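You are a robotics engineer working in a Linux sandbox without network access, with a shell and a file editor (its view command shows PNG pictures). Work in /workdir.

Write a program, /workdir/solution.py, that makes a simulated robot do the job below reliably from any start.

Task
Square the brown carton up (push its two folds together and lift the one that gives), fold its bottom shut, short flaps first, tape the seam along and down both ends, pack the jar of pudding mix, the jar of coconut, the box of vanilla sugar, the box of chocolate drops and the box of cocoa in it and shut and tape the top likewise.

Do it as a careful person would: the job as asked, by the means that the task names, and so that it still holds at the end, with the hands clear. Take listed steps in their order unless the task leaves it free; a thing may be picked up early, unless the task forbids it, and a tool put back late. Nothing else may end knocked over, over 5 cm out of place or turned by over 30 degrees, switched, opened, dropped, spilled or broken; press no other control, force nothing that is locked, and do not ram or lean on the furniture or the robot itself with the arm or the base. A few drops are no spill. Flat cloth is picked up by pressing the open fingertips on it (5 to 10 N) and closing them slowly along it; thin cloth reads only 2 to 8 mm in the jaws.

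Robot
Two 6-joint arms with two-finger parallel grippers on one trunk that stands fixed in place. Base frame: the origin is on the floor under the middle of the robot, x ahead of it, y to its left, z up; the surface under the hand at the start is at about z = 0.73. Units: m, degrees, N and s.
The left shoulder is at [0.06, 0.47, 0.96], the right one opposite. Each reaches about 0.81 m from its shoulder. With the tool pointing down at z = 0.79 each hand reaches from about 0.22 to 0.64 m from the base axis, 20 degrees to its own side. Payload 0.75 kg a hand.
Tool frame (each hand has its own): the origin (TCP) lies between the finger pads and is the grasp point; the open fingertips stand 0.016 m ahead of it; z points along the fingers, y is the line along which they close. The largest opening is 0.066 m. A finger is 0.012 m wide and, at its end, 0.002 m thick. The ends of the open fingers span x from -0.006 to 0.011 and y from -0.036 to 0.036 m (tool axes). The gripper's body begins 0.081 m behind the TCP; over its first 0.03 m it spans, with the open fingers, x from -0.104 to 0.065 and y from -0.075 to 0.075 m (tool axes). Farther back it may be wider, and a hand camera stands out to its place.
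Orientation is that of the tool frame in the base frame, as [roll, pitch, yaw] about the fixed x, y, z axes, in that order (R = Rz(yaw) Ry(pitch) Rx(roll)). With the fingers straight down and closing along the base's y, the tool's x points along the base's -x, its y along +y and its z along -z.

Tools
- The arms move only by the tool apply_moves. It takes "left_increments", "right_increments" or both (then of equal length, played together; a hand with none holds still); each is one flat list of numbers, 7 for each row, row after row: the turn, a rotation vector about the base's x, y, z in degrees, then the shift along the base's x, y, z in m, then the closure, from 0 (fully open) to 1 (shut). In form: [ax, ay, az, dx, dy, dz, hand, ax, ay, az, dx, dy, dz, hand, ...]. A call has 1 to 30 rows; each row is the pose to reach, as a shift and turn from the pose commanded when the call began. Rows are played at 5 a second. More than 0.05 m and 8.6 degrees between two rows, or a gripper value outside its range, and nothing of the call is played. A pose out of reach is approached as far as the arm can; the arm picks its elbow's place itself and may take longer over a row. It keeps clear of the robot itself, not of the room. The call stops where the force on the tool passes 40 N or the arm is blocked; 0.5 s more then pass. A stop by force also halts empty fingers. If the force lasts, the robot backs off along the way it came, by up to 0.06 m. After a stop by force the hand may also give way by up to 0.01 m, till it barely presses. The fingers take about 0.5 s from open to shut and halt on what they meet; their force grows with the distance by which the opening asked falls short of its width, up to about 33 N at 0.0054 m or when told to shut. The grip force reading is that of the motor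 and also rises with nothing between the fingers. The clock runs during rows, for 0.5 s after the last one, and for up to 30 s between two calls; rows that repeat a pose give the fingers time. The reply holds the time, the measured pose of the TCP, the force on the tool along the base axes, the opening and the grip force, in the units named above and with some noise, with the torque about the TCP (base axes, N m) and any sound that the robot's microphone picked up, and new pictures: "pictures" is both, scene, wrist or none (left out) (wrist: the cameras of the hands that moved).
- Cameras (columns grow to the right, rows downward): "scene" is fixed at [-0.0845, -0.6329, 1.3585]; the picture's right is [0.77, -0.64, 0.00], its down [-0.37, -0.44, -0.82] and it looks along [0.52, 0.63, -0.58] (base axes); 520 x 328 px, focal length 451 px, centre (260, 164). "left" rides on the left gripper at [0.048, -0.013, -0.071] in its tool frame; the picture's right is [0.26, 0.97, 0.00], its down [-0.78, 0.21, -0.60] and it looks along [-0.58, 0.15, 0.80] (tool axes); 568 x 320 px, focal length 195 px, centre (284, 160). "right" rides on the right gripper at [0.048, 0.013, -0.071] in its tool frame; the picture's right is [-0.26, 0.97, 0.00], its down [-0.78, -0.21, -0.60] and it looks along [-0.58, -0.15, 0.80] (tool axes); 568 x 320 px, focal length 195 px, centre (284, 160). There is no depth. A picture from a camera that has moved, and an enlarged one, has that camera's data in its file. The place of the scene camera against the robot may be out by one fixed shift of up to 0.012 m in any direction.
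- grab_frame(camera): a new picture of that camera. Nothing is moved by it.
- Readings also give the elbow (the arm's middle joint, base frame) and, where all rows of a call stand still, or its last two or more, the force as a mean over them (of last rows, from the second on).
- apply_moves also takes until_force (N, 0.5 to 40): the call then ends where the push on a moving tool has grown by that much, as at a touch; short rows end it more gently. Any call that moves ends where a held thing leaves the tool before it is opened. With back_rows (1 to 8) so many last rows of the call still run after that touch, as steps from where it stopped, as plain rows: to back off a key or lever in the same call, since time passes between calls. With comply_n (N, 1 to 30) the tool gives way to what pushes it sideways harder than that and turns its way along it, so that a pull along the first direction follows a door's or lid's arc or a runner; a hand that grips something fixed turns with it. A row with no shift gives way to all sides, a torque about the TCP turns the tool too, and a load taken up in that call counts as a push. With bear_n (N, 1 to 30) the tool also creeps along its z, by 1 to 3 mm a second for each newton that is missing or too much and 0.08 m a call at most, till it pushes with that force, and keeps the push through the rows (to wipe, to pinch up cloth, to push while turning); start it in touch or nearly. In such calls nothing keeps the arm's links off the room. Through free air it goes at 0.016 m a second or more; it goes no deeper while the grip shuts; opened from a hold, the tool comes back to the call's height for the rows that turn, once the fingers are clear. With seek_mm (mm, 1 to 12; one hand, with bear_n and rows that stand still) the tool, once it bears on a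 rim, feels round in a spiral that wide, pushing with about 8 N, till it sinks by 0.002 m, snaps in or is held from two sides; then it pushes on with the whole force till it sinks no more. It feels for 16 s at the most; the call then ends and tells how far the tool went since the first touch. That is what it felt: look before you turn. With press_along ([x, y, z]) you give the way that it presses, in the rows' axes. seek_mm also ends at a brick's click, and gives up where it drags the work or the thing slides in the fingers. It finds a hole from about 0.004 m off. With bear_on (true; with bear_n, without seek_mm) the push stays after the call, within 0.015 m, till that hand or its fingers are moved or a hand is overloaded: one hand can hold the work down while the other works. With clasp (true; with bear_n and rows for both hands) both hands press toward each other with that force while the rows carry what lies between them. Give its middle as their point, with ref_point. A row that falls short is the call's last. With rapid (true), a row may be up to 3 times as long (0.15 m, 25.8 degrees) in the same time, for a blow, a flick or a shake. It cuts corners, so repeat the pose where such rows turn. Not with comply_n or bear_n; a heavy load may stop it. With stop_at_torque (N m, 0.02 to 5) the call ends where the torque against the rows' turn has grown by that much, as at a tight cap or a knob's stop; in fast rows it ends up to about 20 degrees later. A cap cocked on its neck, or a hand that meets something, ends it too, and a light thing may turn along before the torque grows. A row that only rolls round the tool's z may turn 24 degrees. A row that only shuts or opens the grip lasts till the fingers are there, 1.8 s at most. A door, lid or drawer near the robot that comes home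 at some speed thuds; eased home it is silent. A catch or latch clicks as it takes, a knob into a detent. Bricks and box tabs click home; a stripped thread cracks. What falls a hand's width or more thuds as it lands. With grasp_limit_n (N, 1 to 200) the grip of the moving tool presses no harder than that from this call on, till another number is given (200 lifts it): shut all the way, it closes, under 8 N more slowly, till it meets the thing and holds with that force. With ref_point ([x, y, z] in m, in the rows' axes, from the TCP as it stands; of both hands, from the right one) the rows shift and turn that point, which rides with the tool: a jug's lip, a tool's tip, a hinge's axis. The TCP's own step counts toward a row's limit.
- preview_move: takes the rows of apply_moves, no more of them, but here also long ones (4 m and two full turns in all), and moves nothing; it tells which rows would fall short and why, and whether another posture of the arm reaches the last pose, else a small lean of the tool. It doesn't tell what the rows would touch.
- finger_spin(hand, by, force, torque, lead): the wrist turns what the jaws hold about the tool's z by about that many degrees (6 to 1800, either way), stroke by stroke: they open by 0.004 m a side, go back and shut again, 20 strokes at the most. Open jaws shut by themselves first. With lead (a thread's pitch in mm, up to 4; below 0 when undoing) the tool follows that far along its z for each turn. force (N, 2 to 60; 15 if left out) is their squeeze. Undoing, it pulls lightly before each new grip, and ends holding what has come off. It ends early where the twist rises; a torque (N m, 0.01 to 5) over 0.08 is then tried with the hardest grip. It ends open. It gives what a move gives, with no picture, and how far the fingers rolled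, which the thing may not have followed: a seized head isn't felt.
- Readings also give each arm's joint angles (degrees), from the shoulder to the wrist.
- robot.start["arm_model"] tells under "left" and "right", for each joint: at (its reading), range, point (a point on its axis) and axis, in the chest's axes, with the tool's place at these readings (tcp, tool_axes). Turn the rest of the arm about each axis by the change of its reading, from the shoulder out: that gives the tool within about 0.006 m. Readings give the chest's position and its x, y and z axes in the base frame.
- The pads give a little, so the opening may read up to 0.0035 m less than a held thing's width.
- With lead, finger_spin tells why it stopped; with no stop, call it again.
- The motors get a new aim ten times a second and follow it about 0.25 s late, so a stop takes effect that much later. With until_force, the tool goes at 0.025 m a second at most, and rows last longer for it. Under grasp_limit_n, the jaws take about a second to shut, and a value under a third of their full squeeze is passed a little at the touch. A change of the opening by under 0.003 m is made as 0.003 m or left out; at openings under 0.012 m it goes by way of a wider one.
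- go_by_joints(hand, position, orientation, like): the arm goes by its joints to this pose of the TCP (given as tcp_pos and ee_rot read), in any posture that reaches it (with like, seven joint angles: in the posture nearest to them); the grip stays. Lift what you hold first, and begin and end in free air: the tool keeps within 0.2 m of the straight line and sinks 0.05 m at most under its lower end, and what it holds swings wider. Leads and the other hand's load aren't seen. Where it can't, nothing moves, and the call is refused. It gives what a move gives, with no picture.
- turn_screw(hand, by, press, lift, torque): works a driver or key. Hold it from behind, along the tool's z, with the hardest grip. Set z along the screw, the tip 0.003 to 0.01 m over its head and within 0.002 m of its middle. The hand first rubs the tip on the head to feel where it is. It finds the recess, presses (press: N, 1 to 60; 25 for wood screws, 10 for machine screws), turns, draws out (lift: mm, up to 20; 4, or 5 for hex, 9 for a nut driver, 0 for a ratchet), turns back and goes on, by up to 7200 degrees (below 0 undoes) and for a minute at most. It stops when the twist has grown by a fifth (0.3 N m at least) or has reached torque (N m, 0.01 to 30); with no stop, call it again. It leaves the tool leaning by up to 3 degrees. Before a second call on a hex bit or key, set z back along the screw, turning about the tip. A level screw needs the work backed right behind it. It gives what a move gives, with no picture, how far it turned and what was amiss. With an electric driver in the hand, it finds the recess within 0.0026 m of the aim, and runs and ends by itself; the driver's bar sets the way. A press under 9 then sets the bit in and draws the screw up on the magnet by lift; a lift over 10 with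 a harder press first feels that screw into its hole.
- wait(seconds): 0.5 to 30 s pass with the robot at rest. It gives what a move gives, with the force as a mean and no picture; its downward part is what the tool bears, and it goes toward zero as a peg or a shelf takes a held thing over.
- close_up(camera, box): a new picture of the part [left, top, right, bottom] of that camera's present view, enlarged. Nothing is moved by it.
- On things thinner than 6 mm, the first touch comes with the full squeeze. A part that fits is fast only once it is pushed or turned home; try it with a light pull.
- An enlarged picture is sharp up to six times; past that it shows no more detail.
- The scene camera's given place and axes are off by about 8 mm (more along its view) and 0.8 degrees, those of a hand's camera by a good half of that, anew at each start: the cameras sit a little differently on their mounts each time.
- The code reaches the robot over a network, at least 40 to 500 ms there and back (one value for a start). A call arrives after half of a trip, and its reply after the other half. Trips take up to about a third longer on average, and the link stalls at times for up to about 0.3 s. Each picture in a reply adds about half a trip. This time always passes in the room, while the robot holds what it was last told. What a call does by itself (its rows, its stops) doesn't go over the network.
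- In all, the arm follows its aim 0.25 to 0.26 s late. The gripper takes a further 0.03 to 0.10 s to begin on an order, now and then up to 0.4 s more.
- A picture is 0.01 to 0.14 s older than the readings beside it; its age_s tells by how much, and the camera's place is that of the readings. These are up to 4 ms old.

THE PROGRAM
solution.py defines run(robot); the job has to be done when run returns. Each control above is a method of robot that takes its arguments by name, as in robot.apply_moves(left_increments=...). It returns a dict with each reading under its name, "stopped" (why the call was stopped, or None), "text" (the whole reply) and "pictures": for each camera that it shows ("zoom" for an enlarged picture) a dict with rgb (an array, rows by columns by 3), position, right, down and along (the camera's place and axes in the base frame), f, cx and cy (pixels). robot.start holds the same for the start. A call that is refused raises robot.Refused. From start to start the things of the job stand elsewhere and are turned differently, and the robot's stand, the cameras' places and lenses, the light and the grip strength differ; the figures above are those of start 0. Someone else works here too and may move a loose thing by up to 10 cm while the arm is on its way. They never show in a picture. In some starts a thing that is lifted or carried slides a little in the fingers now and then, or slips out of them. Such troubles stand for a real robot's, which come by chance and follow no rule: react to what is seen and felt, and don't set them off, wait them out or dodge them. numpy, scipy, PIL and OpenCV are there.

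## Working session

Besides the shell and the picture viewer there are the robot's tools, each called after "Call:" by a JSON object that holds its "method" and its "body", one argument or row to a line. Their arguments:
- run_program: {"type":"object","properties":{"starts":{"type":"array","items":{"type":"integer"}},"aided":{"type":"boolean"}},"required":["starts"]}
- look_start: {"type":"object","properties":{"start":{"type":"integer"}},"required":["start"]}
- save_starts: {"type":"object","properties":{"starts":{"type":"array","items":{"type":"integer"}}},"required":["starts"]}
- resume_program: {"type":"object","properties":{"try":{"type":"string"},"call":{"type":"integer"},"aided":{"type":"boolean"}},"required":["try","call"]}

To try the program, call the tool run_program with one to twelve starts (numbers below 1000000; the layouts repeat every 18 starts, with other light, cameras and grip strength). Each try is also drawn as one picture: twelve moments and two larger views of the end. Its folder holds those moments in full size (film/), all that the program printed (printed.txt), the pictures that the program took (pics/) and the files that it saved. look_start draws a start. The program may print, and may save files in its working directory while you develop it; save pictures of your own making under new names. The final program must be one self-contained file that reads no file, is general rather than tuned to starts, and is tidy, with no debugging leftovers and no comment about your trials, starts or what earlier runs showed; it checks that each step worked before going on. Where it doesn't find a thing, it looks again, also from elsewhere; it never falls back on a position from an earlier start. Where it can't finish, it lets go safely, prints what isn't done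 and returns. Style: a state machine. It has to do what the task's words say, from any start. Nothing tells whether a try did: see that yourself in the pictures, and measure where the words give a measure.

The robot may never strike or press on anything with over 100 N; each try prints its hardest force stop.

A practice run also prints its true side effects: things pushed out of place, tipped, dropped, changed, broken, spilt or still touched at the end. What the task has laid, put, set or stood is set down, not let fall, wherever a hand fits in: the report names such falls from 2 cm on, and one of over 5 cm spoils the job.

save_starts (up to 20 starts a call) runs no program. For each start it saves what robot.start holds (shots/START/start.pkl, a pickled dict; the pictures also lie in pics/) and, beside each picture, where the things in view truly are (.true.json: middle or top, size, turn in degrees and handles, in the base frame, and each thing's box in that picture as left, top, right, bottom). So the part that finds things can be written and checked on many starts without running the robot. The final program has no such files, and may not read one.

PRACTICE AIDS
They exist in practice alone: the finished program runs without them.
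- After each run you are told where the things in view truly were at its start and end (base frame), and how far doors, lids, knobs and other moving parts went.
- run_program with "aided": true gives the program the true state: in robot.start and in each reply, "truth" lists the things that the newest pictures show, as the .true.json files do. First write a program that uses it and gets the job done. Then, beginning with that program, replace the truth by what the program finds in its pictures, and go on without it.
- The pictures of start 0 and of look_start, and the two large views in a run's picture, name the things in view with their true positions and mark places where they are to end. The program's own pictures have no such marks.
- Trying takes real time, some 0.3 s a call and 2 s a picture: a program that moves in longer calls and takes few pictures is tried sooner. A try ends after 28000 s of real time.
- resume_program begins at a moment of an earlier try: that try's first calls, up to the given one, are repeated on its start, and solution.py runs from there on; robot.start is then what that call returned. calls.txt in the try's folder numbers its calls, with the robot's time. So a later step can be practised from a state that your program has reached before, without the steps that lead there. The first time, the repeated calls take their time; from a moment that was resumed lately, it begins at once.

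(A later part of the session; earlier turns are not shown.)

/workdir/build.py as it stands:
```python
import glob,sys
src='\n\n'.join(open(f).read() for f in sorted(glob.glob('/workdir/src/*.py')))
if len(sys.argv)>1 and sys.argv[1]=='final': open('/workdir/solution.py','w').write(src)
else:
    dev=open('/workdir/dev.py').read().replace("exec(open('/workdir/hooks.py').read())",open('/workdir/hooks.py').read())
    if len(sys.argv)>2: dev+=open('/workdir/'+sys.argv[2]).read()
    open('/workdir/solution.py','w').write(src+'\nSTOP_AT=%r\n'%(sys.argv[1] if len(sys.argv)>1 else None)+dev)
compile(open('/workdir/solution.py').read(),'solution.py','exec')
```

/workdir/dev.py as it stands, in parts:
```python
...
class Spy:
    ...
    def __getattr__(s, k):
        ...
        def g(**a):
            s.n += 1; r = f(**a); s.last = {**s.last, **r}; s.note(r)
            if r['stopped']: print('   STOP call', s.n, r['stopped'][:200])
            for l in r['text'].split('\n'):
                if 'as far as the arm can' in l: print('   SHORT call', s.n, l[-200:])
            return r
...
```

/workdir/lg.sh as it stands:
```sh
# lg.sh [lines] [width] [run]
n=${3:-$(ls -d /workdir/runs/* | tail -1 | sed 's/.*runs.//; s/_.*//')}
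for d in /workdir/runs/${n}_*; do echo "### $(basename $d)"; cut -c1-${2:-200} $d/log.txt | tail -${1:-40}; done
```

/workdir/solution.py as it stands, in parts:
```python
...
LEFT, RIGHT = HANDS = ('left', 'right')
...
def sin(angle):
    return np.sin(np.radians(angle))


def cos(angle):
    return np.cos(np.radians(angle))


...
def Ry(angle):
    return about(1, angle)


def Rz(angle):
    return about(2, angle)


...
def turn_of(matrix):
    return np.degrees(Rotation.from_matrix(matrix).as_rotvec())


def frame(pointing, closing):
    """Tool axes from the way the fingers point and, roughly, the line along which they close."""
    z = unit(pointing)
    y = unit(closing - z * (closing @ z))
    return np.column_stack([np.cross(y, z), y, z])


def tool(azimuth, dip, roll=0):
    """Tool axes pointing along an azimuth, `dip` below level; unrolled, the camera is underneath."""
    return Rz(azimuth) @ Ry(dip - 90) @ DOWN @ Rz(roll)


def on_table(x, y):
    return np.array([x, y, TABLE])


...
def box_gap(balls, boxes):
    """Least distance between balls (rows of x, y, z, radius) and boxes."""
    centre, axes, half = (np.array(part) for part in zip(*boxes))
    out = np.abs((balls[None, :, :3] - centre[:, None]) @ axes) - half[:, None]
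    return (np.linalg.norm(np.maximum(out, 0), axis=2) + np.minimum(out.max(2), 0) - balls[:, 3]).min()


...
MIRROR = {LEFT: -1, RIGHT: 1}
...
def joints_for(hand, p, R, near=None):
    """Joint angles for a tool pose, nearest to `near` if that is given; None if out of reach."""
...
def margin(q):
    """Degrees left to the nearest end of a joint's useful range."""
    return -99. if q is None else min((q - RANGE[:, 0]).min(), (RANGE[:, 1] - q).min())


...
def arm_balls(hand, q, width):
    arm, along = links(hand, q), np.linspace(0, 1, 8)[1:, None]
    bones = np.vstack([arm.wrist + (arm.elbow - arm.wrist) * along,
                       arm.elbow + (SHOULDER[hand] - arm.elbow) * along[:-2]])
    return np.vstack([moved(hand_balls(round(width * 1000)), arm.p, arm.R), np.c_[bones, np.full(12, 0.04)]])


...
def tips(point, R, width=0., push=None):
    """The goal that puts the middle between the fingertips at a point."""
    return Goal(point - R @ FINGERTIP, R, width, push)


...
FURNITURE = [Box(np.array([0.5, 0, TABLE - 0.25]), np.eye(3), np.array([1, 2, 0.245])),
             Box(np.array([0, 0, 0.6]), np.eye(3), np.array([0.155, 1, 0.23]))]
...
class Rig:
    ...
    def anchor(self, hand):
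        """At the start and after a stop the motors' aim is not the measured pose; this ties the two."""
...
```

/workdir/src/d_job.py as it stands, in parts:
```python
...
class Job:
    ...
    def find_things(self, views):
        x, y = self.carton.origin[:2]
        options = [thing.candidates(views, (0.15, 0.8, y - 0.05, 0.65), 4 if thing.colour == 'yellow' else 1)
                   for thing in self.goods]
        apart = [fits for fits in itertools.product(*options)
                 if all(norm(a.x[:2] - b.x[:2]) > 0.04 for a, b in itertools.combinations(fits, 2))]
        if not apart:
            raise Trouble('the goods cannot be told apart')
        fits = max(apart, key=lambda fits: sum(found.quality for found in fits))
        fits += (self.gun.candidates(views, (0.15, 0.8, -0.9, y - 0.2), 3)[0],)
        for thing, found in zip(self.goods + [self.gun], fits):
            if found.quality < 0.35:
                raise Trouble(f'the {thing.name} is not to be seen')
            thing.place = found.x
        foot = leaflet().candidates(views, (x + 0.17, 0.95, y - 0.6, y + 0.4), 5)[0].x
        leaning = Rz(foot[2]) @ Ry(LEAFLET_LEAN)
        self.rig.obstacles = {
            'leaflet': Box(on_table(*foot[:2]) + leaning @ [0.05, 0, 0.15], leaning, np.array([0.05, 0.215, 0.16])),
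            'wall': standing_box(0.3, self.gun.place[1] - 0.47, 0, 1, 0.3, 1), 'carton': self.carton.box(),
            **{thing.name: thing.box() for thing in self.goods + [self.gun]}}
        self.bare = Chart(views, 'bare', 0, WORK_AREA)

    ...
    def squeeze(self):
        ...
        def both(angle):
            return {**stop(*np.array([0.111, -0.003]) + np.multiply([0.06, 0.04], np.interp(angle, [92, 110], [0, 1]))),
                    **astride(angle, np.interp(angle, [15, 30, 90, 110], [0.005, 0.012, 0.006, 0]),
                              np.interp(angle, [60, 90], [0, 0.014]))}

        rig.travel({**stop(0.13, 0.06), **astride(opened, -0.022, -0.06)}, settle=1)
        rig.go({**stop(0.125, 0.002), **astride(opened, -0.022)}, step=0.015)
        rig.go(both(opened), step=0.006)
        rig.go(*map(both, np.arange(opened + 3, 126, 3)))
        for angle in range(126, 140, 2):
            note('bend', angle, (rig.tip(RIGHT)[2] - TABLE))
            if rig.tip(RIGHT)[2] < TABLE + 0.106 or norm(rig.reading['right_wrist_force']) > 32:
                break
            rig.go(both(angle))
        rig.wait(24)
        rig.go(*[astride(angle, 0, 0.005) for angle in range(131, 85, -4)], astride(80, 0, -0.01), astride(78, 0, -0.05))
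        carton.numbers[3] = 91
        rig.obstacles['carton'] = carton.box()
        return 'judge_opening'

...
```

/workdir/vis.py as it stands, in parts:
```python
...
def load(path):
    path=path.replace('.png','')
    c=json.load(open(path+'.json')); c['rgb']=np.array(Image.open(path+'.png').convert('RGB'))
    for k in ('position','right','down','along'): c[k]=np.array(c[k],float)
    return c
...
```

```bash
cd /workdir && sed -i 's/if found.quality < 0.35:/if found.quality < 0.3:/; s/TABLE + 0.106 or/TABLE + 0.121 or/; s/np.arange(opened + 3, 126, 3)/np.arange(opened + 3, 122, 3)/; s/for angle in range(126, 140, 2):/for angle in range(123, 140, 3):/' src/d_job.py && python build.py && cat > t29.py <<'E'
from solution import *
for Cx,Cy in ((0.43,-0.06),(0.43,-0.1),(0.43,-0.15),(0.4,-0.15),(0.47,-0.15),(0.47,-0.06)):
    R=Rz(22)@frame(-Y*cos(48)-Z*sin(48),Y)@Ry(-6)
    print(Cx,Cy,[joints_for(LEFT,*tips(on_table(Cx+x,Cy)+Z*z,R)[:2]).round() for x,z in((-0.134,0.06),(-0.12,0))])
E
python t29.py; cat > exp.py <<'E'
def experiment(job):
    rig = job.rig; dice = np.random.default_rng(0); out = []
    for hand in HANDS:
        rig.anchor(hand); arm = rig.arm[hand]; n = 0
        while n < 130:
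            p = np.array([dice.uniform(0.18, 0.42), dice.uniform(-0.35, 0.1) * MIRROR[hand], dice.uniform(0.74, 0.95)])
            R = tool(dice.uniform(-30, 110) * MIRROR[hand], dice.uniform(-5, 90), dice.uniform(-120, 120)); q = joints_for(hand, p, R, arm.q)
            if margin(q) < 5 or abs(q[3]) > 120: continue
            b = arm_balls(hand, q, 0.03); g = box_gap(b, FURNITURE[1:])
            if not -0.02 < g < 0.04 or box_gap(b, FURNITURE[:1]) < 0: continue
            n += 1
            try: r = rig.robot.preview_move(**{hand + '_increments': [float(v) for v in (*turn_of(R @ arm.sent[1].T), *(p - arm.sent[0]), 0.55)]}); out.append((hand, q, g, r['text']))
            except rig.robot.Refused as e: out.append((hand, q, g, str(e)))
    pickle.dump(out, open('prev.pkl', 'wb')); job.state = None
E
sed -i "s/if r\['stopped'\]: print/if r.get('stopped'): print/; s/if 'as far as the arm can' in l: print/if 'as far as the arm can' in l and k != 'preview_move': print/" dev.py; python build.py None exp.py
```

```text
0.43 -0.06 [array([ 68.,  37.,  99., -70.,   6., 160.]), array([  66.,   46.,   96., -130.,    6., -141.])]
0.43 -0.1 [array([ 70.,  42.,  89., -43.,  11., 134.]), array([ 68.,  50.,  85., -71.,   7., 161.])]
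0.43 -0.15 [array([ 72.,  49.,  73., -28.,  18., 120.]), array([ 70.,  58.,  69., -34.,  13., 125.])]
0.4 -0.15 [array([ 75.,  48.,  76., -36.,  18., 130.]), array([ 73.,  56.,  73., -45.,  14., 138.])]
0.47 -0.15 [array([ 68.,  52.,  67., -18.,  19., 106.]), array([ 66.,  60.,  63., -19.,  15., 107.])]
0.47 -0.06 [array([ 63.,  39.,  95., -34.,   5., 120.]), array([  62.,   48.,   91., -130.,    2., -145.])]
```

Call:
{"method": "run_program", "body": {
  "starts": [10]
}}

```text
start 10: the program ran to its end; ended at 51 s after 263 calls; force stops 0; side effects: none; picture: runs/073_start10/film.png
truly, at the start (base frame, m): brown carton middle [0.32, -0.133, 0.732], turned -74.0 degrees; jar of pudding mix middle [0.298, 0.097, 0.763], turned -29.0 degrees; brown carton inside top [0.277, -0.145, 0.808], turned -74.0 degrees; jar of coconut middle [0.477, 0.241, 0.763], turned 162.0 degrees; box of vanilla sugar middle [0.518, 0.142, 0.748], turned 174.0 degrees; box of chocolate drops middle [0.368, 0.21, 0.749], turned 81.0 degrees; box of cocoa middle [0.458, 0.059, 0.761], turned 12.0 degrees; brown carton left wall middle [0.31, -0.1, 0.738], turned to 2.0 degrees (shut 90.0, open 0.0); brown carton left top flap middle [0.392, -0.077, 0.738], turned to 0.0 degrees (shut 90.0, open 0.0); brown carton left bottom flap middle [0.228, -0.122, 0.738], turned to 0.0 degrees (shut 90.0, open 0.0); brown carton front top flap middle [0.405, -0.11, 0.732], turned to 0.0 degrees (shut 90.0, open 0.0); brown carton front bottom flap middle [0.234, -0.157, 0.732], turned to 0.0 degrees (shut 90.0, open 0.0); brown carton back wall middle [0.36, -0.278, 0.741], turned to 178.0 degrees (shut 90.0, open 0.0); brown carton back top flap middle [0.445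, -0.254, 0.741], turned to 0.0 degrees (shut 90.0, open 0.0); brown carton back bottom flap middle [0.274, -0.302, 0.741], turned to 0.0 degrees (shut 90.0, open 0.0); red tape gun middle [0.426, -0.463, 0.759], turned 10.0 degrees
truly, at the end (base frame, m): brown carton middle [0.32, -0.133, 0.732], turned -74.0 degrees; jar of pudding mix middle [0.298, 0.097, 0.763], turned -29.0 degrees; brown carton inside top [0.277, -0.145, 0.808], turned -74.0 degrees; jar of coconut middle [0.477, 0.241, 0.763], turned 162.0 degrees; box of vanilla sugar middle [0.518, 0.142, 0.748], turned 174.0 degrees; box of chocolate drops middle [0.368, 0.21, 0.749], turned 81.0 degrees; box of cocoa middle [0.458, 0.059, 0.761], turned 12.0 degrees; brown carton left wall middle [0.31, -0.1, 0.738], turned to 2.0 degrees (shut 90.0, open 0.0); brown carton left top flap middle [0.392, -0.077, 0.738], turned to 0.0 degrees (shut 90.0, open 0.0); brown carton left bottom flap middle [0.228, -0.122, 0.738], turned to 0.0 degrees (shut 90.0, open 0.0); brown carton front top flap middle [0.405, -0.11, 0.732], turned to 0.0 degrees (shut 90.0, open 0.0); brown carton front bottom flap middle [0.234, -0.157, 0.732], turned to 0.0 degrees (shut 90.0, open 0.0); brown carton back wall middle [0.36, -0.278, 0.741], turned to 178.0 degrees (shut 90.0, open 0.0); brown carton back top flap middle [0.445, -0.254, 0.741], turned to 0.0 degrees (shut 90.0, open 0.0); brown carton back bottom flap middle [0.274, -0.302, 0.741], turned to 0.0 degrees (shut 90.0, open 0.0); red tape gun middle [0.426, -0.463, 0.759], turned 10.0 degrees
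truly, parts that move: brown carton left wall turns from 90 (shut) to 0 (open) degrees: 2 at the start, 2 to 2 on the way, 2 at the end; brown carton left top flap turns from 90 (shut) to 0 (open) degrees: 0 at the start, 0 to 0 on the way, 0 at the end; brown carton left bottom flap turns from 90 (shut) to 0 (open) degrees: 0 at the start, 0 to 0 on the way, 0 at the end; brown carton front top flap turns from 90 (shut) to 0 (open) degrees: 0 at the start, 0 to 0 on the way, 0 at the end; brown carton front bottom flap turns from 90 (shut) to 0 (open) degrees: 0 at the start, 0 to 0 on the way, 0 at the end; brown carton back wall turns from 90 (shut) to 0 (open) degrees: 178 at the start, 178 to 178 on the way, 178 at the end; brown carton back top flap turns from 90 (shut) to 0 (open) degrees: 0 at the start, 0 to 0 on the way, 0 at the end; brown carton back bottom flap turns from 90 (shut) to 0 (open) degrees: 0 at the start, 0 to 0 on the way, 0 at the end
```

```bash
cd /workdir && sh lg.sh 5 200; python - <<'E'
import pickle,glob,re,collections
o=pickle.load(open(sorted(glob.glob('runs/*/prev.pkl'))[-1],'rb'))
print(collections.Counter(re.sub(r'[-\d.]+','#',t)[:260] for h,q,g,t in o).most_common(6))
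E
```

```text
### 073_start10
== END None call 263 t 51 real 101 cpu 1
[('every row is in reach', 89), ("left hand would fall short: row # (row #: the arm would meet the robot's body; short by # m and # degrees; no clear posture reaches the last pose from here; it does with the tool turned by [#, #, #] degrees about the base axes)", 31), ("right hand would fall short: row # (row #: the arm would meet the robot's body; short by # m and # degrees; no clear posture reaches the last pose from here; it does with the tool turned by [#, #, #] degrees about the base axes)", 30), ("right hand would fall short: row # (row #: the arm would meet the robot's body; short by # m and # degrees; no clear posture reaches the last pose from here)", 21), ("left hand would fall short: row # (row #: the arm would meet the robot's body; short by # m and # degrees; no clear posture reaches the last pose from here)", 20), ('left hand would fall short: row # (row #: joint # at its end (# is at the shoulder); short by # m and # degrees; another posture of the arm reaches the last pose)', 17)]
```

```bash
cd /workdir; ls; wc -l src/*.py *.py | tail -50
```

```text
__pycache__
base.py
build.py
calx.pkl
ck
col.py
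d19.pkl
dev.py
exp.py
fake.py
fit.py
hooks.py
kin.py
last.sh
lay.py
lg.sh
log1.pkl
mont.py
nav.py
off.py
old064.py
old065.py
out.sh
pics
pnp.pkl
rig.py
runs
shots
solution.py
src
st.py
start0
t1.py
t10.py
t11.py
t12.py
t13.py
t14.py
t15.py
t16.py
t17.py
t18.py
t19.py
t2.py
t20.py
t21.py
t22.py
t23.py
t24.py
t25.py
t26.py
t27.py
t28.py
t29.py
t3.py
t4.py
t5.py
t6.py
t7.py
t8.py
t9.py
view
vis.py
zm.py
    80 base.py
     8 build.py
    45 col.py
    49 dev.py
    14 exp.py
    20 fake.py
    80 fit.py
    79 hooks.py
    65 kin.py
    24 lay.py
    15 mont.py
    48 nav.py
    13 off.py
    40 old064.py
    26 old065.py
   107 rig.py
  1610 solution.py
   193 st.py
    12 t1.py
    18 t10.py
    15 t11.py
    47 t12.py
    27 t13.py
    14 t14.py
    22 t15.py
    33 t16.py
     8 t17.py
     9 t18.py
    20 t19.py
    28 t2.py
    24 t20.py
     8 t21.py
    13 t22.py
     5 t23.py
    14 t24.py
    10 t25.py
     9 t26.py
    12 t27.py
    12 t28.py
     4 t29.py
    18 t3.py
    19 t4.py
    12 t5.py
    16 t6.py
    16 t7.py
     7 t8.py
    22 t9.py
    28 vis.py
     8 zm.py
  4484 total
```

```bash
cd /workdir; cat src/a_geom.py
```

```text
"""Squares up a flat carton, shuts and tapes its bottom, packs it, and shuts and tapes its top.

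Lengths are in metres and angles in degrees. The job is a state machine (class Job): each state
looks, acts, checks what it did and names the next state.
"""
import itertools
from dataclasses import dataclass, field
from functools import cache, cached_property
from typing import NamedTuple

import cv2
import numpy as np
from scipy.ndimage import map_coordinates
from scipy.spatial.transform import Rotation

LEFT, RIGHT = HANDS = ('left', 'right')
OTHER = {LEFT: RIGHT, RIGHT: LEFT}
X, Y, Z = np.eye(3)
DOWN = np.diag([-1., 1, -1])
TABLE = 0.73


class Trouble(Exception):
    """A step did not go as planned."""


# ---------------------------------------------------------------- geometry

def sin(angle):
    return np.sin(np.radians(angle))


def cos(angle):
    return np.cos(np.radians(angle))


def wrap(angle, period=360):
    return (angle + period / 2) % period - period / 2


def norm(vector):
    return np.sqrt(np.dot(vector, vector))


def unit(vector):
    return np.asarray(vector, float) / norm(vector)


def heading(vector):
    return np.degrees(np.arctan2(vector[1], vector[0]))


def about(axis, angle):
    matrix, i, j = np.eye(3), (axis + 1) % 3, (axis + 2) % 3
    matrix[i, i] = matrix[j, j] = cos(angle)
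    matrix[j, i] = sin(angle)
    matrix[i, j] = -matrix[j, i]
    return matrix


def Rx(angle):
    return about(0, angle)


def Ry(angle):
    return about(1, angle)


def Rz(angle):
    return about(2, angle)


def turn(vector):
    return cv2.Rodrigues(np.radians(np.asarray(vector, float)))[0]


def turn_of(matrix):
    return np.degrees(Rotation.from_matrix(matrix).as_rotvec())


def frame(pointing, closing):
    """Tool axes from the way the fingers point and, roughly, the line along which they close."""
    z = unit(pointing)
    y = unit(closing - z * (closing @ z))
    return np.column_stack([np.cross(y, z), y, z])


def tool(azimuth, dip, roll=0):
    """Tool axes pointing along an azimuth, `dip` below level; unrolled, the camera is underneath."""
    return Rz(azimuth) @ Ry(dip - 90) @ DOWN @ Rz(roll)


def on_table(x, y):
    return np.array([x, y, TABLE])


CUBE = np.array(list(itertools.product((0., 1.), repeat=3)))


def slab(origin, a, b, c):
    return origin + CUBE @ np.array([a, b, c])


def block(low, high):
    return slab(np.array(low), *np.diag(np.subtract(high, low)))


def drum(x, y, radius, low, high):
    return np.array([[x + radius * cos(a), y + radius * sin(a), z]
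                     for a in range(0, 360, 20) for z in (low, high)])


class Box(NamedTuple):
    """An obstacle."""
    centre: np.ndarray
    axes: np.ndarray
    half: np.ndarray


def standing_box(x, y, yaw, half_length, half_width, height):
    return Box(on_table(x, y) + Z * height / 2, Rz(yaw), np.array([half_length, half_width, height / 2]))


def box_gap(balls, boxes):
    """Least distance between balls (rows of x, y, z, radius) and boxes."""
    centre, axes, half = (np.array(part) for part in zip(*boxes))
    out = np.abs((balls[None, :, :3] - centre[:, None]) @ axes) - half[:, None]
    return (np.linalg.norm(np.maximum(out, 0), axis=2) + np.minimum(out.max(2), 0) - balls[:, 3]).min()


def ball_gap(a, b):
    return (np.linalg.norm(a[:, None, :3] - b[None, :, :3], axis=2) - a[:, None, 3] - b[None, :, 3]).min()


def moved(balls, p, R):
    return np.c_[p + balls[:, :3] @ R.T, balls[:, 3]]


# ---------------------------------------------------------------- the arms' kinematics and shape

SHOULDER = {LEFT: np.array([0.06, 0.47, 0.96]), RIGHT: np.array([0.06, -0.47, 0.96])}
MIRROR = {LEFT: -1, RIGHT: 1}
UPPER_ARM, CRANK, FOREARM, HAND = 0.305941, 11.3099, 0.3, 0.1997
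RANGE = np.array([[-175, 175], [-104, 70], [22, 178], [-175, 175], [-105, 126], [-175, 175]], float)
FLANGE = np.array([[0., 0, 1], [0, 1, 0], [-1, 0, 0]])
OPEN = 0.066
FINGERTIP = np.array([0.0025, 0, 0.016])


class Links(NamedTuple):
    p: np.ndarray
    R: np.ndarray
    elbow: np.ndarray
    wrist: np.ndarray
    axes: np.ndarray


def links(hand, q):
    side = MIRROR[hand]
    base = Rz(side * q[0])
    elbow = SHOULDER[hand] + base @ Ry(q[1] + CRANK)[:, 2] * UPPER_ARM
    forearm = base @ Ry(q[1] + q[2] - 90)
    wrist = elbow + forearm[:, 0] * FOREARM
    rolled = forearm @ Rx(side * q[3])
    last = rolled @ Ry(q[4]) @ Rx(side * q[5])
    axes = np.array([side * Z, base[:, 1], base[:, 1], side * forearm[:, 0], rolled[:, 1], side * last[:, 0]])
    return Links(wrist + last[:, 0] * HAND, last @ FLANGE, elbow, wrist, axes)


def jacobian(hand, arm):
    """Shift (m) and turn (rad) of the tool for each radian of each joint."""
    levers = arm.p - np.array([SHOULDER[hand]] * 2 + [arm.elbow] + [arm.wrist] * 3)
    return np.vstack([np.cross(arm.axes, levers).T, arm.axes.T])


def joints_for(hand, p, R, near=None):
    """Joint angles for a tool pose, nearest to `near` if that is given; None if out of reach."""
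    side, wrist = MIRROR[hand], p - R[:, 2] * HAND - SHOULDER[hand]
    span = norm(wrist)
    if not 0.1 < span < UPPER_ARM + FOREARM - 1e-4:
        return None
    at_shoulder = np.degrees(np.arccos((UPPER_ARM ** 2 + span ** 2 - FOREARM ** 2) / (2 * UPPER_ARM * span)))
    at_elbow = np.degrees(np.arccos((UPPER_ARM ** 2 + FOREARM ** 2 - span ** 2) / (2 * UPPER_ARM * FOREARM)))
    q2, q3 = heading([wrist[2], norm(wrist[:2])]) - at_shoulder - CRANK, 180 - at_elbow + CRANK
    rest = (Rz(heading(wrist)) @ Ry(q2 + q3 - 90)).T @ R @ FLANGE.T
    q4, q6 = heading([-rest[2, 0], rest[1, 0]]), heading([rest[0, 2], rest[0, 1]])
    q5 = np.degrees(np.arccos(np.clip(rest[0, 0], -1, 1)))
    q = np.array([side * heading(wrist), q2, q3, side * q4, q5, side * q6])
    if near is None:
        return q
    both = [q, q * [1, 1, 1, 1, -1, 1] + [0, 0, 0, 180, 0, 180]]
    for each in both:
        each[3::2] = near[3::2] + wrap(each[3::2] - near[3::2])
    return min(both, key=lambda each: np.abs(each - near).sum())


def follow(hand, p, R, last):
    """Joint angles for the next pose of a path; the forearm's roll is damped at a straight wrist."""
    q = joints_for(hand, p, R, last)
    if q is None or (abs(q[3] - last[3]) < 12 and abs(q[4]) > 3):
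        return q
    q, damping = last.copy(), np.diag([0, 0, 0, 0.12, 0, 0])
    for _ in range(6):
        arm = links(hand, q)
        slopes = jacobian(hand, arm) * np.repeat([np.radians(1000), 1], 3)[:, None]
        wanted = np.r_[(p - arm.p) * 1000, turn_of(R @ arm.R.T), damping @ (last - q)]
        q = q + np.linalg.lstsq(np.vstack([slopes, damping]), wanted, rcond=None)[0]
    return q


def margin(q):
    """Degrees left to the nearest end of a joint's useful range."""
    return -99. if q is None else min((q - RANGE[:, 0]).min(), (RANGE[:, 1] - q).min())


def easy(q):
    """Whether a posture is a plain one, in front of the robot."""
    return margin(q) > 8 and -20 < q[0] < 100 and q[1] > -30 and q[2] < 150 and abs(q[3]) < 100 and q[4] > 15


@cache
def hand_balls(width_mm):
    """The gripper as balls in its tool frame."""
    balls = []
    for z in np.arange(0.012, -0.08, -0.008):
        thick = min(0.002 + (0.016 - z) * 0.4, 0.036)
        balls += [[0.003, side * (width_mm / 1000 + thick) / 2, z, max(thick / 2, 0.005)] for side in (-1, 1)]
    balls += [[x, y, -0.096, 0.017] for x in (-0.012, 0.012) for y in np.linspace(-0.06, 0.06, 7)]
    balls += [[x, y, z, 0.02] for y in (-0.008, 0.008)
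              for x, z in ((-0.05, -0.115), (-0.068, -0.105), (-0.087, -0.105), (-0.08, -0.125))]
    balls += [[x, y, z, 0.018] for y in (-0.013, 0.013) for x, z in ((0.05, -0.078), (0.04, -0.098))]
    return np.array(balls + [[0, 0, z, 0.04] for z in (-0.13, -0.16, -0.2)])


def arm_balls(hand, q, width):
    arm, along = links(hand, q), np.linspace(0, 1, 8)[1:, None]
    bones = np.vstack([arm.wrist + (arm.elbow - arm.wrist) * along,
                       arm.elbow + (SHOULDER[hand] - arm.elbow) * along[:-2]])
    return np.vstack([moved(hand_balls(round(width * 1000)), arm.p, arm.R), np.c_[bones, np.full(12, 0.04)]])


class Goal(NamedTuple):
    """Where a hand is to go; what is None stays as it is. `push` is the force it is to exert."""
    p: np.ndarray = None
    R: np.ndarray = None
    width: float = None
    push: np.ndarray = None


def tips(point, R, width=0., push=None):
    """The goal that puts the middle between the fingertips at a point."""
    return Goal(point - R @ FINGERTIP, R, width, push)


def finger(point, R, width=OPEN, push=None):
    """The goal that puts the tip of the finger on the tool's -y side at a point."""
    return tips(point + R[:, 1] * width / 2, R, width, push)


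def shifted(goal, shift):
    return goal._replace(p=goal.p + shift)
```

```bash
cd /workdir; cat src/b_rig.py
```

```text
# ---------------------------------------------------------------- moving the arms

FRICTION = np.array([0.25, 0.85, 0.45, 0.33, 0.35, 0.25])   # how far a joint trails its aim
SAG = np.array([0, 1.1, 0.1, 0, 0.1, 0])                # how far it gives under the arm's weight
GIVE = np.array([0.25, 0.2, 0.2, 0.75, 0.5, 5.5])       # and for each N m of load
FURNITURE = [Box(np.array([0.5, 0, TABLE - 0.25]), np.eye(3), np.array([1, 2, 0.245])),
             Box(np.array([0, 0, 0.6]), np.eye(3), np.array([0.155, 1, 0.23]))]


class Arm:
    """One arm's plan in true joint angles, and the aim that brings its soft joints there."""

    def __init__(self, hand, reading):
        self.hand = hand
        self.zero = np.zeros(6)       # true joint angles less the read ones
        self.width = OPEN
        self.load = np.zeros((0, 4))  # what it carries, as balls in the tool frame
        self.lever = np.zeros(3)      # where it pushes, in the tool frame
        self.adopt(reading)

    def read_joints(self, reading):
        return np.delete(reading[self.hand + '_joint angles'], 2)

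    def read_pose(self, reading):
        return (np.array(reading[self.hand + '_tcp_pos']),
                Rotation.from_euler('xyz', reading[self.hand + '_ee_rot'], degrees=True).as_matrix())

    def adopt(self, reading):
        """Plan on from where the arm stands."""
        self.sent = self.read_pose(reading)
        self.q = self.read_joints(reading) + self.zero
        self.p, self.R = links(self.hand, self.q)[:2]
        self.way, self.bias, self.push = np.zeros(6), -SAG, np.zeros(3)

    def rezero(self, zero):
        self.q, self.zero = self.q + zero - self.zero, zero
        self.p, self.R = links(self.hand, self.q)[:2]

    def row(self, q):
        """The pose to command, and the closure, for the arm to come to q and exert its push."""
        self.way = np.clip(self.way + (q - self.q) / 0.15, -1, 1)
        self.q, arm = q, links(self.hand, q)
        torque = np.r_[self.push, np.cross(arm.R @ self.lever, self.push)] @ jacobian(self.hand, arm)
        aim = links(self.hand, q - self.zero + self.way * FRICTION + self.bias + GIVE * torque)
        return aim.p, aim.R, float(np.clip(1 - self.width / OPEN, 0, 1))

    def balls(self, q, width=None):
        body = arm_balls(self.hand, q, self.width if width is None else width)
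        return np.vstack([body, moved(self.load, *links(self.hand, q)[:2])]) if len(self.load) else body


class Rig:
    """Both arms, and what they have to keep clear of."""

    def __init__(self, robot):
        self.robot = robot
        self.reading = dict(robot.start)
        self.arm = {hand: Arm(hand, robot.start) for hand in HANDS}
        self.obstacles = {}
        self.heard = ''

    def call(self, control, **arguments):
        try:
            reply = getattr(self.robot, control)(**arguments)
        except self.robot.Refused as refusal:
            raise Trouble(f'{control} was refused: {refusal}')
        self.reading.update(reply)
        self.heard += ' '.join(line for line in reply['text'].split('\n') if line.startswith('heard'))
        return reply

    def wait(self, seconds):
        self.call('wait', seconds=seconds)

    def joints(self, hand):
        return self.arm[hand].read_joints(self.reading) + self.arm[hand].zero

    def pose(self, hand):
        """Where the tool truly is."""
        arm = self.arm[hand]
        p, R = arm.read_pose(self.reading)
        read, true = links(hand, arm.read_joints(self.reading)), links(hand, self.joints(hand))
        return true.p + p - read.p, true.R @ read.R.T @ R

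    def tip(self, hand):
        p, R = self.pose(hand)
        return p + R @ FINGERTIP

    def opening(self, hand):
        return self.reading[hand + '_opening']

    def send(self, rows, **options):
        """Plays rows (hand -> list of pose and closure), cutting up those that are too long."""
        short, at = {hand: [] for hand in rows}, {hand: self.arm[hand].sent for hand in rows}
        for row in zip(*rows.values()):
            steps = {hand: (p - at[hand][0], turn_of(R @ at[hand][1].T), closure)
                     for hand, (p, R, closure) in zip(rows, row)}
            count = int(max(max(norm(shift) / 0.048, norm(spin) / 8.3) for shift, spin, _ in steps.values())) + 1
            for hand, (shift, spin, closure) in steps.items():
                short[hand] += [(at[hand][0] + shift * k / count, turn(spin * k / count) @ at[hand][1], closure)
                                for k in range(1, count + 1)]
                at[hand] = short[hand][-1][:2]
        for first in range(0, max(map(len, short.values())), 30):
            increments = {}
            for hand, path in short.items():
                arm, part = self.arm[hand], path[first:first + 30]
                increments[hand + '_increments'] = [float(value) for p, R, closure in part for value in
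                                                    (*turn_of(R @ arm.sent[1].T), *(p - arm.sent[0]), closure)]
                arm.sent = part[-1][:2]
            reply = self.call('apply_moves', **increments, pictures='none', **options)
            if reply['stopped'] or 'as far as the arm can' in reply['text']:
                for hand in rows:
                    self.arm[hand].adopt(reply)
                raise Trouble(reply['stopped'] or 'a pose was out of reach')

    def go(self, *keys, step=0.025, spin=5, rows=1, settle=0, **options):
        """Straight lines through keys (hand -> Goal), at `step` and `spin` a row at most."""
        path = {hand: [] for hand in HANDS if any(hand in key for key in keys)}
        before = {hand: dict(vars(self.arm[hand])) for hand in path}
        for key in keys:
            legs, count = {}, rows
            for hand in path:
                arm = self.arm[hand]
                goal = key.get(hand, Goal(push=arm.push))
                p, R = arm.p if goal.p is None else goal.p, arm.R if goal.R is None else goal.R
                push = np.zeros(3) if goal.push is None else goal.push
                legs[hand] = arm.p, p - arm.p, arm.R, turn_of(R @ arm.R.T), arm.push, push - arm.push
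                arm.p, arm.R, arm.width = p, R, arm.width if goal.width is None else goal.width
                count = max(count, int(np.ceil(max(norm(legs[hand][1]) / step, norm(legs[hand][3]) / spin))))
            for part, (hand, leg) in itertools.product(np.arange(1, count + 1) / count, legs.items()):
                arm, (p, shift, R, roll, push, more) = self.arm[hand], leg
                q = follow(hand, p + shift * part, turn(roll * part) @ R, arm.q)
                if margin(q) < min(0, margin(arm.q) - 0.01):
                    for each in path:
                        vars(self.arm[each]).update(before[each])
                    raise Trouble(f'the {hand} arm cannot follow its path')
                arm.push = push + more * part
                path[hand].append(arm.row(q))
        self.send(path, **options)
        for _ in range(settle):
            self.settle(*path)

    def settle(self, *hands):
        """Takes up what the joints have fallen short by; for hands that touch nothing."""
        hands = [hand for hand in hands if norm(self.pose(hand)[0] - self.arm[hand].p) > 0.0012]
        for hand in hands:
            arm = self.arm[hand]
            short = np.clip(arm.q - self.joints(hand), -2, 2)
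            arm.bias = arm.bias + short * 0.6
            arm.way = np.clip(arm.way + np.where(np.abs(short) > 0.15, np.sign(short), 0), -1, 1)
        if hands:
            self.send({hand: [self.arm[hand].row(self.arm[hand].q)] for hand in hands})

    def by(self, hand, shift, width=None):
        return {hand: Goal(self.arm[hand].p + shift, width=width)}

    def grip(self, hand, width, **options):
        self.go({hand: Goal(width=width, push=self.arm[hand].push)}, rows=3, **options)
        return self.opening(hand)

    def anchor(self, hand):
        """At the start and after a stop the motors' aim is not the measured pose; this ties the two."""
        arm = self.arm[hand]
        q = arm.q - arm.zero
        aim = links(hand, q)
        self.call('go_by_joints', hand=hand, position=aim.p.tolist(), like=np.insert(q, 2, 0).tolist(),
                  orientation=Rotation.from_matrix(aim.R).as_euler('xyz', degrees=True).tolist())
        arm.adopt(self.reading)
        arm.sent = aim.p, aim.R

    def room(self, hand, q, other=None, width=None, ignore=()):
        """How near the arm at q comes to an obstacle or to the balls of the other arm."""
        balls = self.arm[hand].balls(q, width)
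        gap = box_gap(balls, FURNITURE + [box for name, box in self.obstacles.items() if name not in ignore])
        return gap if other is None else min(gap, ball_gap(balls[::2], other[::2]) - 0.01)

    def route(self, hand, goal, other):
        """A free way in joint space to the joint angles `goal`, with two bends at most."""
        start, dice = self.arm[hand].q, np.random.default_rng(0)
        ends = [(links(hand, q).p, self.room(hand, q, other) - 0.003) for q in (start, goal)]

        def free(a, b):
            count = int(np.abs((b - a) / [4, 4, 4, 8, 8, 10]).max()) + 1
            for part in (dice.permutation(count) + 0.5) / count:
                q = a + (b - a) * part
                at = links(hand, q).p
                if self.room(hand, q, other) < min(0.03, *(gap + 0.2 * norm(at - p) for p, gap in ends)):
                    return False
            return True

        ways = [[start, goal]]
        for i in range(500):
            bend = dice.normal(size=6) * [15, 15, 20, 20, 20, 20] * (0.3 + i / 300) - [0, 12, 0, 0, 0, 0]
            parts = [dice.uniform(0.1, 0.9)] if i % 2 else [0.1, 0.9]
            via = [start + (goal - start) * part + bend for part in parts]
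            if all(margin(q) > 5 and q[4] > 10 for q in via):
                ways.append([start, *via, goal])
        for way in sorted(ways, key=lambda way: np.abs(np.diff(way, axis=0) * [2, 2, 2, 1, 1, 1]).max(1).sum()):
            if all(free(a, b) for a, b in zip(way, way[1:])):
                return self.paced(hand, way)
        raise Trouble(f'the {hand} arm finds no free way')

    def paced(self, hand, way):
        """The joint angles of each row along a way."""
        path, pace = [], 0.7 if len(self.arm[hand].load) else 1
        for a, b in zip(way, way[1:]):
            poses = [links(hand, a + (b - a) * part) for part in np.linspace(0, 1, 6)]
            most = max(max(norm(m.p - n.p) / 0.04, norm(turn_of(m.R @ n.R.T)) / 7.8) for m, n in zip(poses, poses[1:]))
            count = int(max(5 * most, np.abs(b - a).max() / 13) / pace) + 1
            path += [a + (b - a) * k / count for k in range(1, count + 1)]
        return path

    def travel(self, goals, settle=0):
        """Takes hands (hand -> Goal) through free air, both at once where that is safe."""
        ends = {hand: joints_for(hand, goal.p, goal.R) for hand, goal in goals.items()}
        for hand, goal in goals.items():
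            if margin(ends[hand]) < 0:
                raise Trouble(f'the {hand} arm cannot reach its goal')
            arm = self.arm[hand]
            arm.width, arm.bias, arm.push = arm.width if goal.width is None else goal.width, -SAG, np.zeros(3)
        at = {hand: self.arm[hand].balls(self.arm[hand].q) for hand in HANDS}
        order = sorted(goals, key=lambda hand: -ball_gap(self.arm[hand].balls(ends[hand]), at[OTHER[hand]]))
        paths = {}
        for hand in order:
            paths[hand] = self.route(hand, ends[hand], at[OTHER[hand]])
            at[hand] = self.arm[hand].balls(ends[hand])
        if len(order) == 2:
            first, second = order
            for lag in range(0, len(paths[first]) + 4, 4):
                late = [self.arm[second].q] * lag + paths[second]
                pairs = zip(paths[first][1::2], (late + late[-1:] * len(paths[first]))[1::2])
                if all(ball_gap(self.arm[first].balls(a)[::2], self.arm[second].balls(b)[::2]) > 0.05 for a, b in pairs):
                    break
            paths[second] = late
        count = max(map(len, paths.values()))
        rows = {hand: [self.arm[hand].row(q) for q in (path + path[-1:] * count)[:count]] for hand, path in paths.items()}
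        for hand in goals:
            self.arm[hand].p, self.arm[hand].R = links(hand, ends[hand])[:2]
        self.send(rows)
        for hand in goals:
            if np.abs(self.joints(hand) - ends[hand]).max() > 8:
                self.arm[hand].adopt(self.reading)
                raise Trouble(f'the {hand} arm ended in another posture')
        for _ in range(settle):
            self.settle(*goals)

    def rate(self, hand, goals, ignore=(), other=None):
        """The least room (m) along a path of goals, and its least margin (degrees) to the joints' ends."""
        q, room, spare = None, np.inf, np.inf
        for goal in goals:
            last, q = q, joints_for(hand, goal.p, goal.R, q)
            if margin(q) < 0 or (last is not None and np.abs(q - last)[3] > 70):
                return -1., -99.
            room, spare = min(room, self.room(hand, q, other, goal.width, ignore)), min(spare, margin(q))
        return room, spare
```

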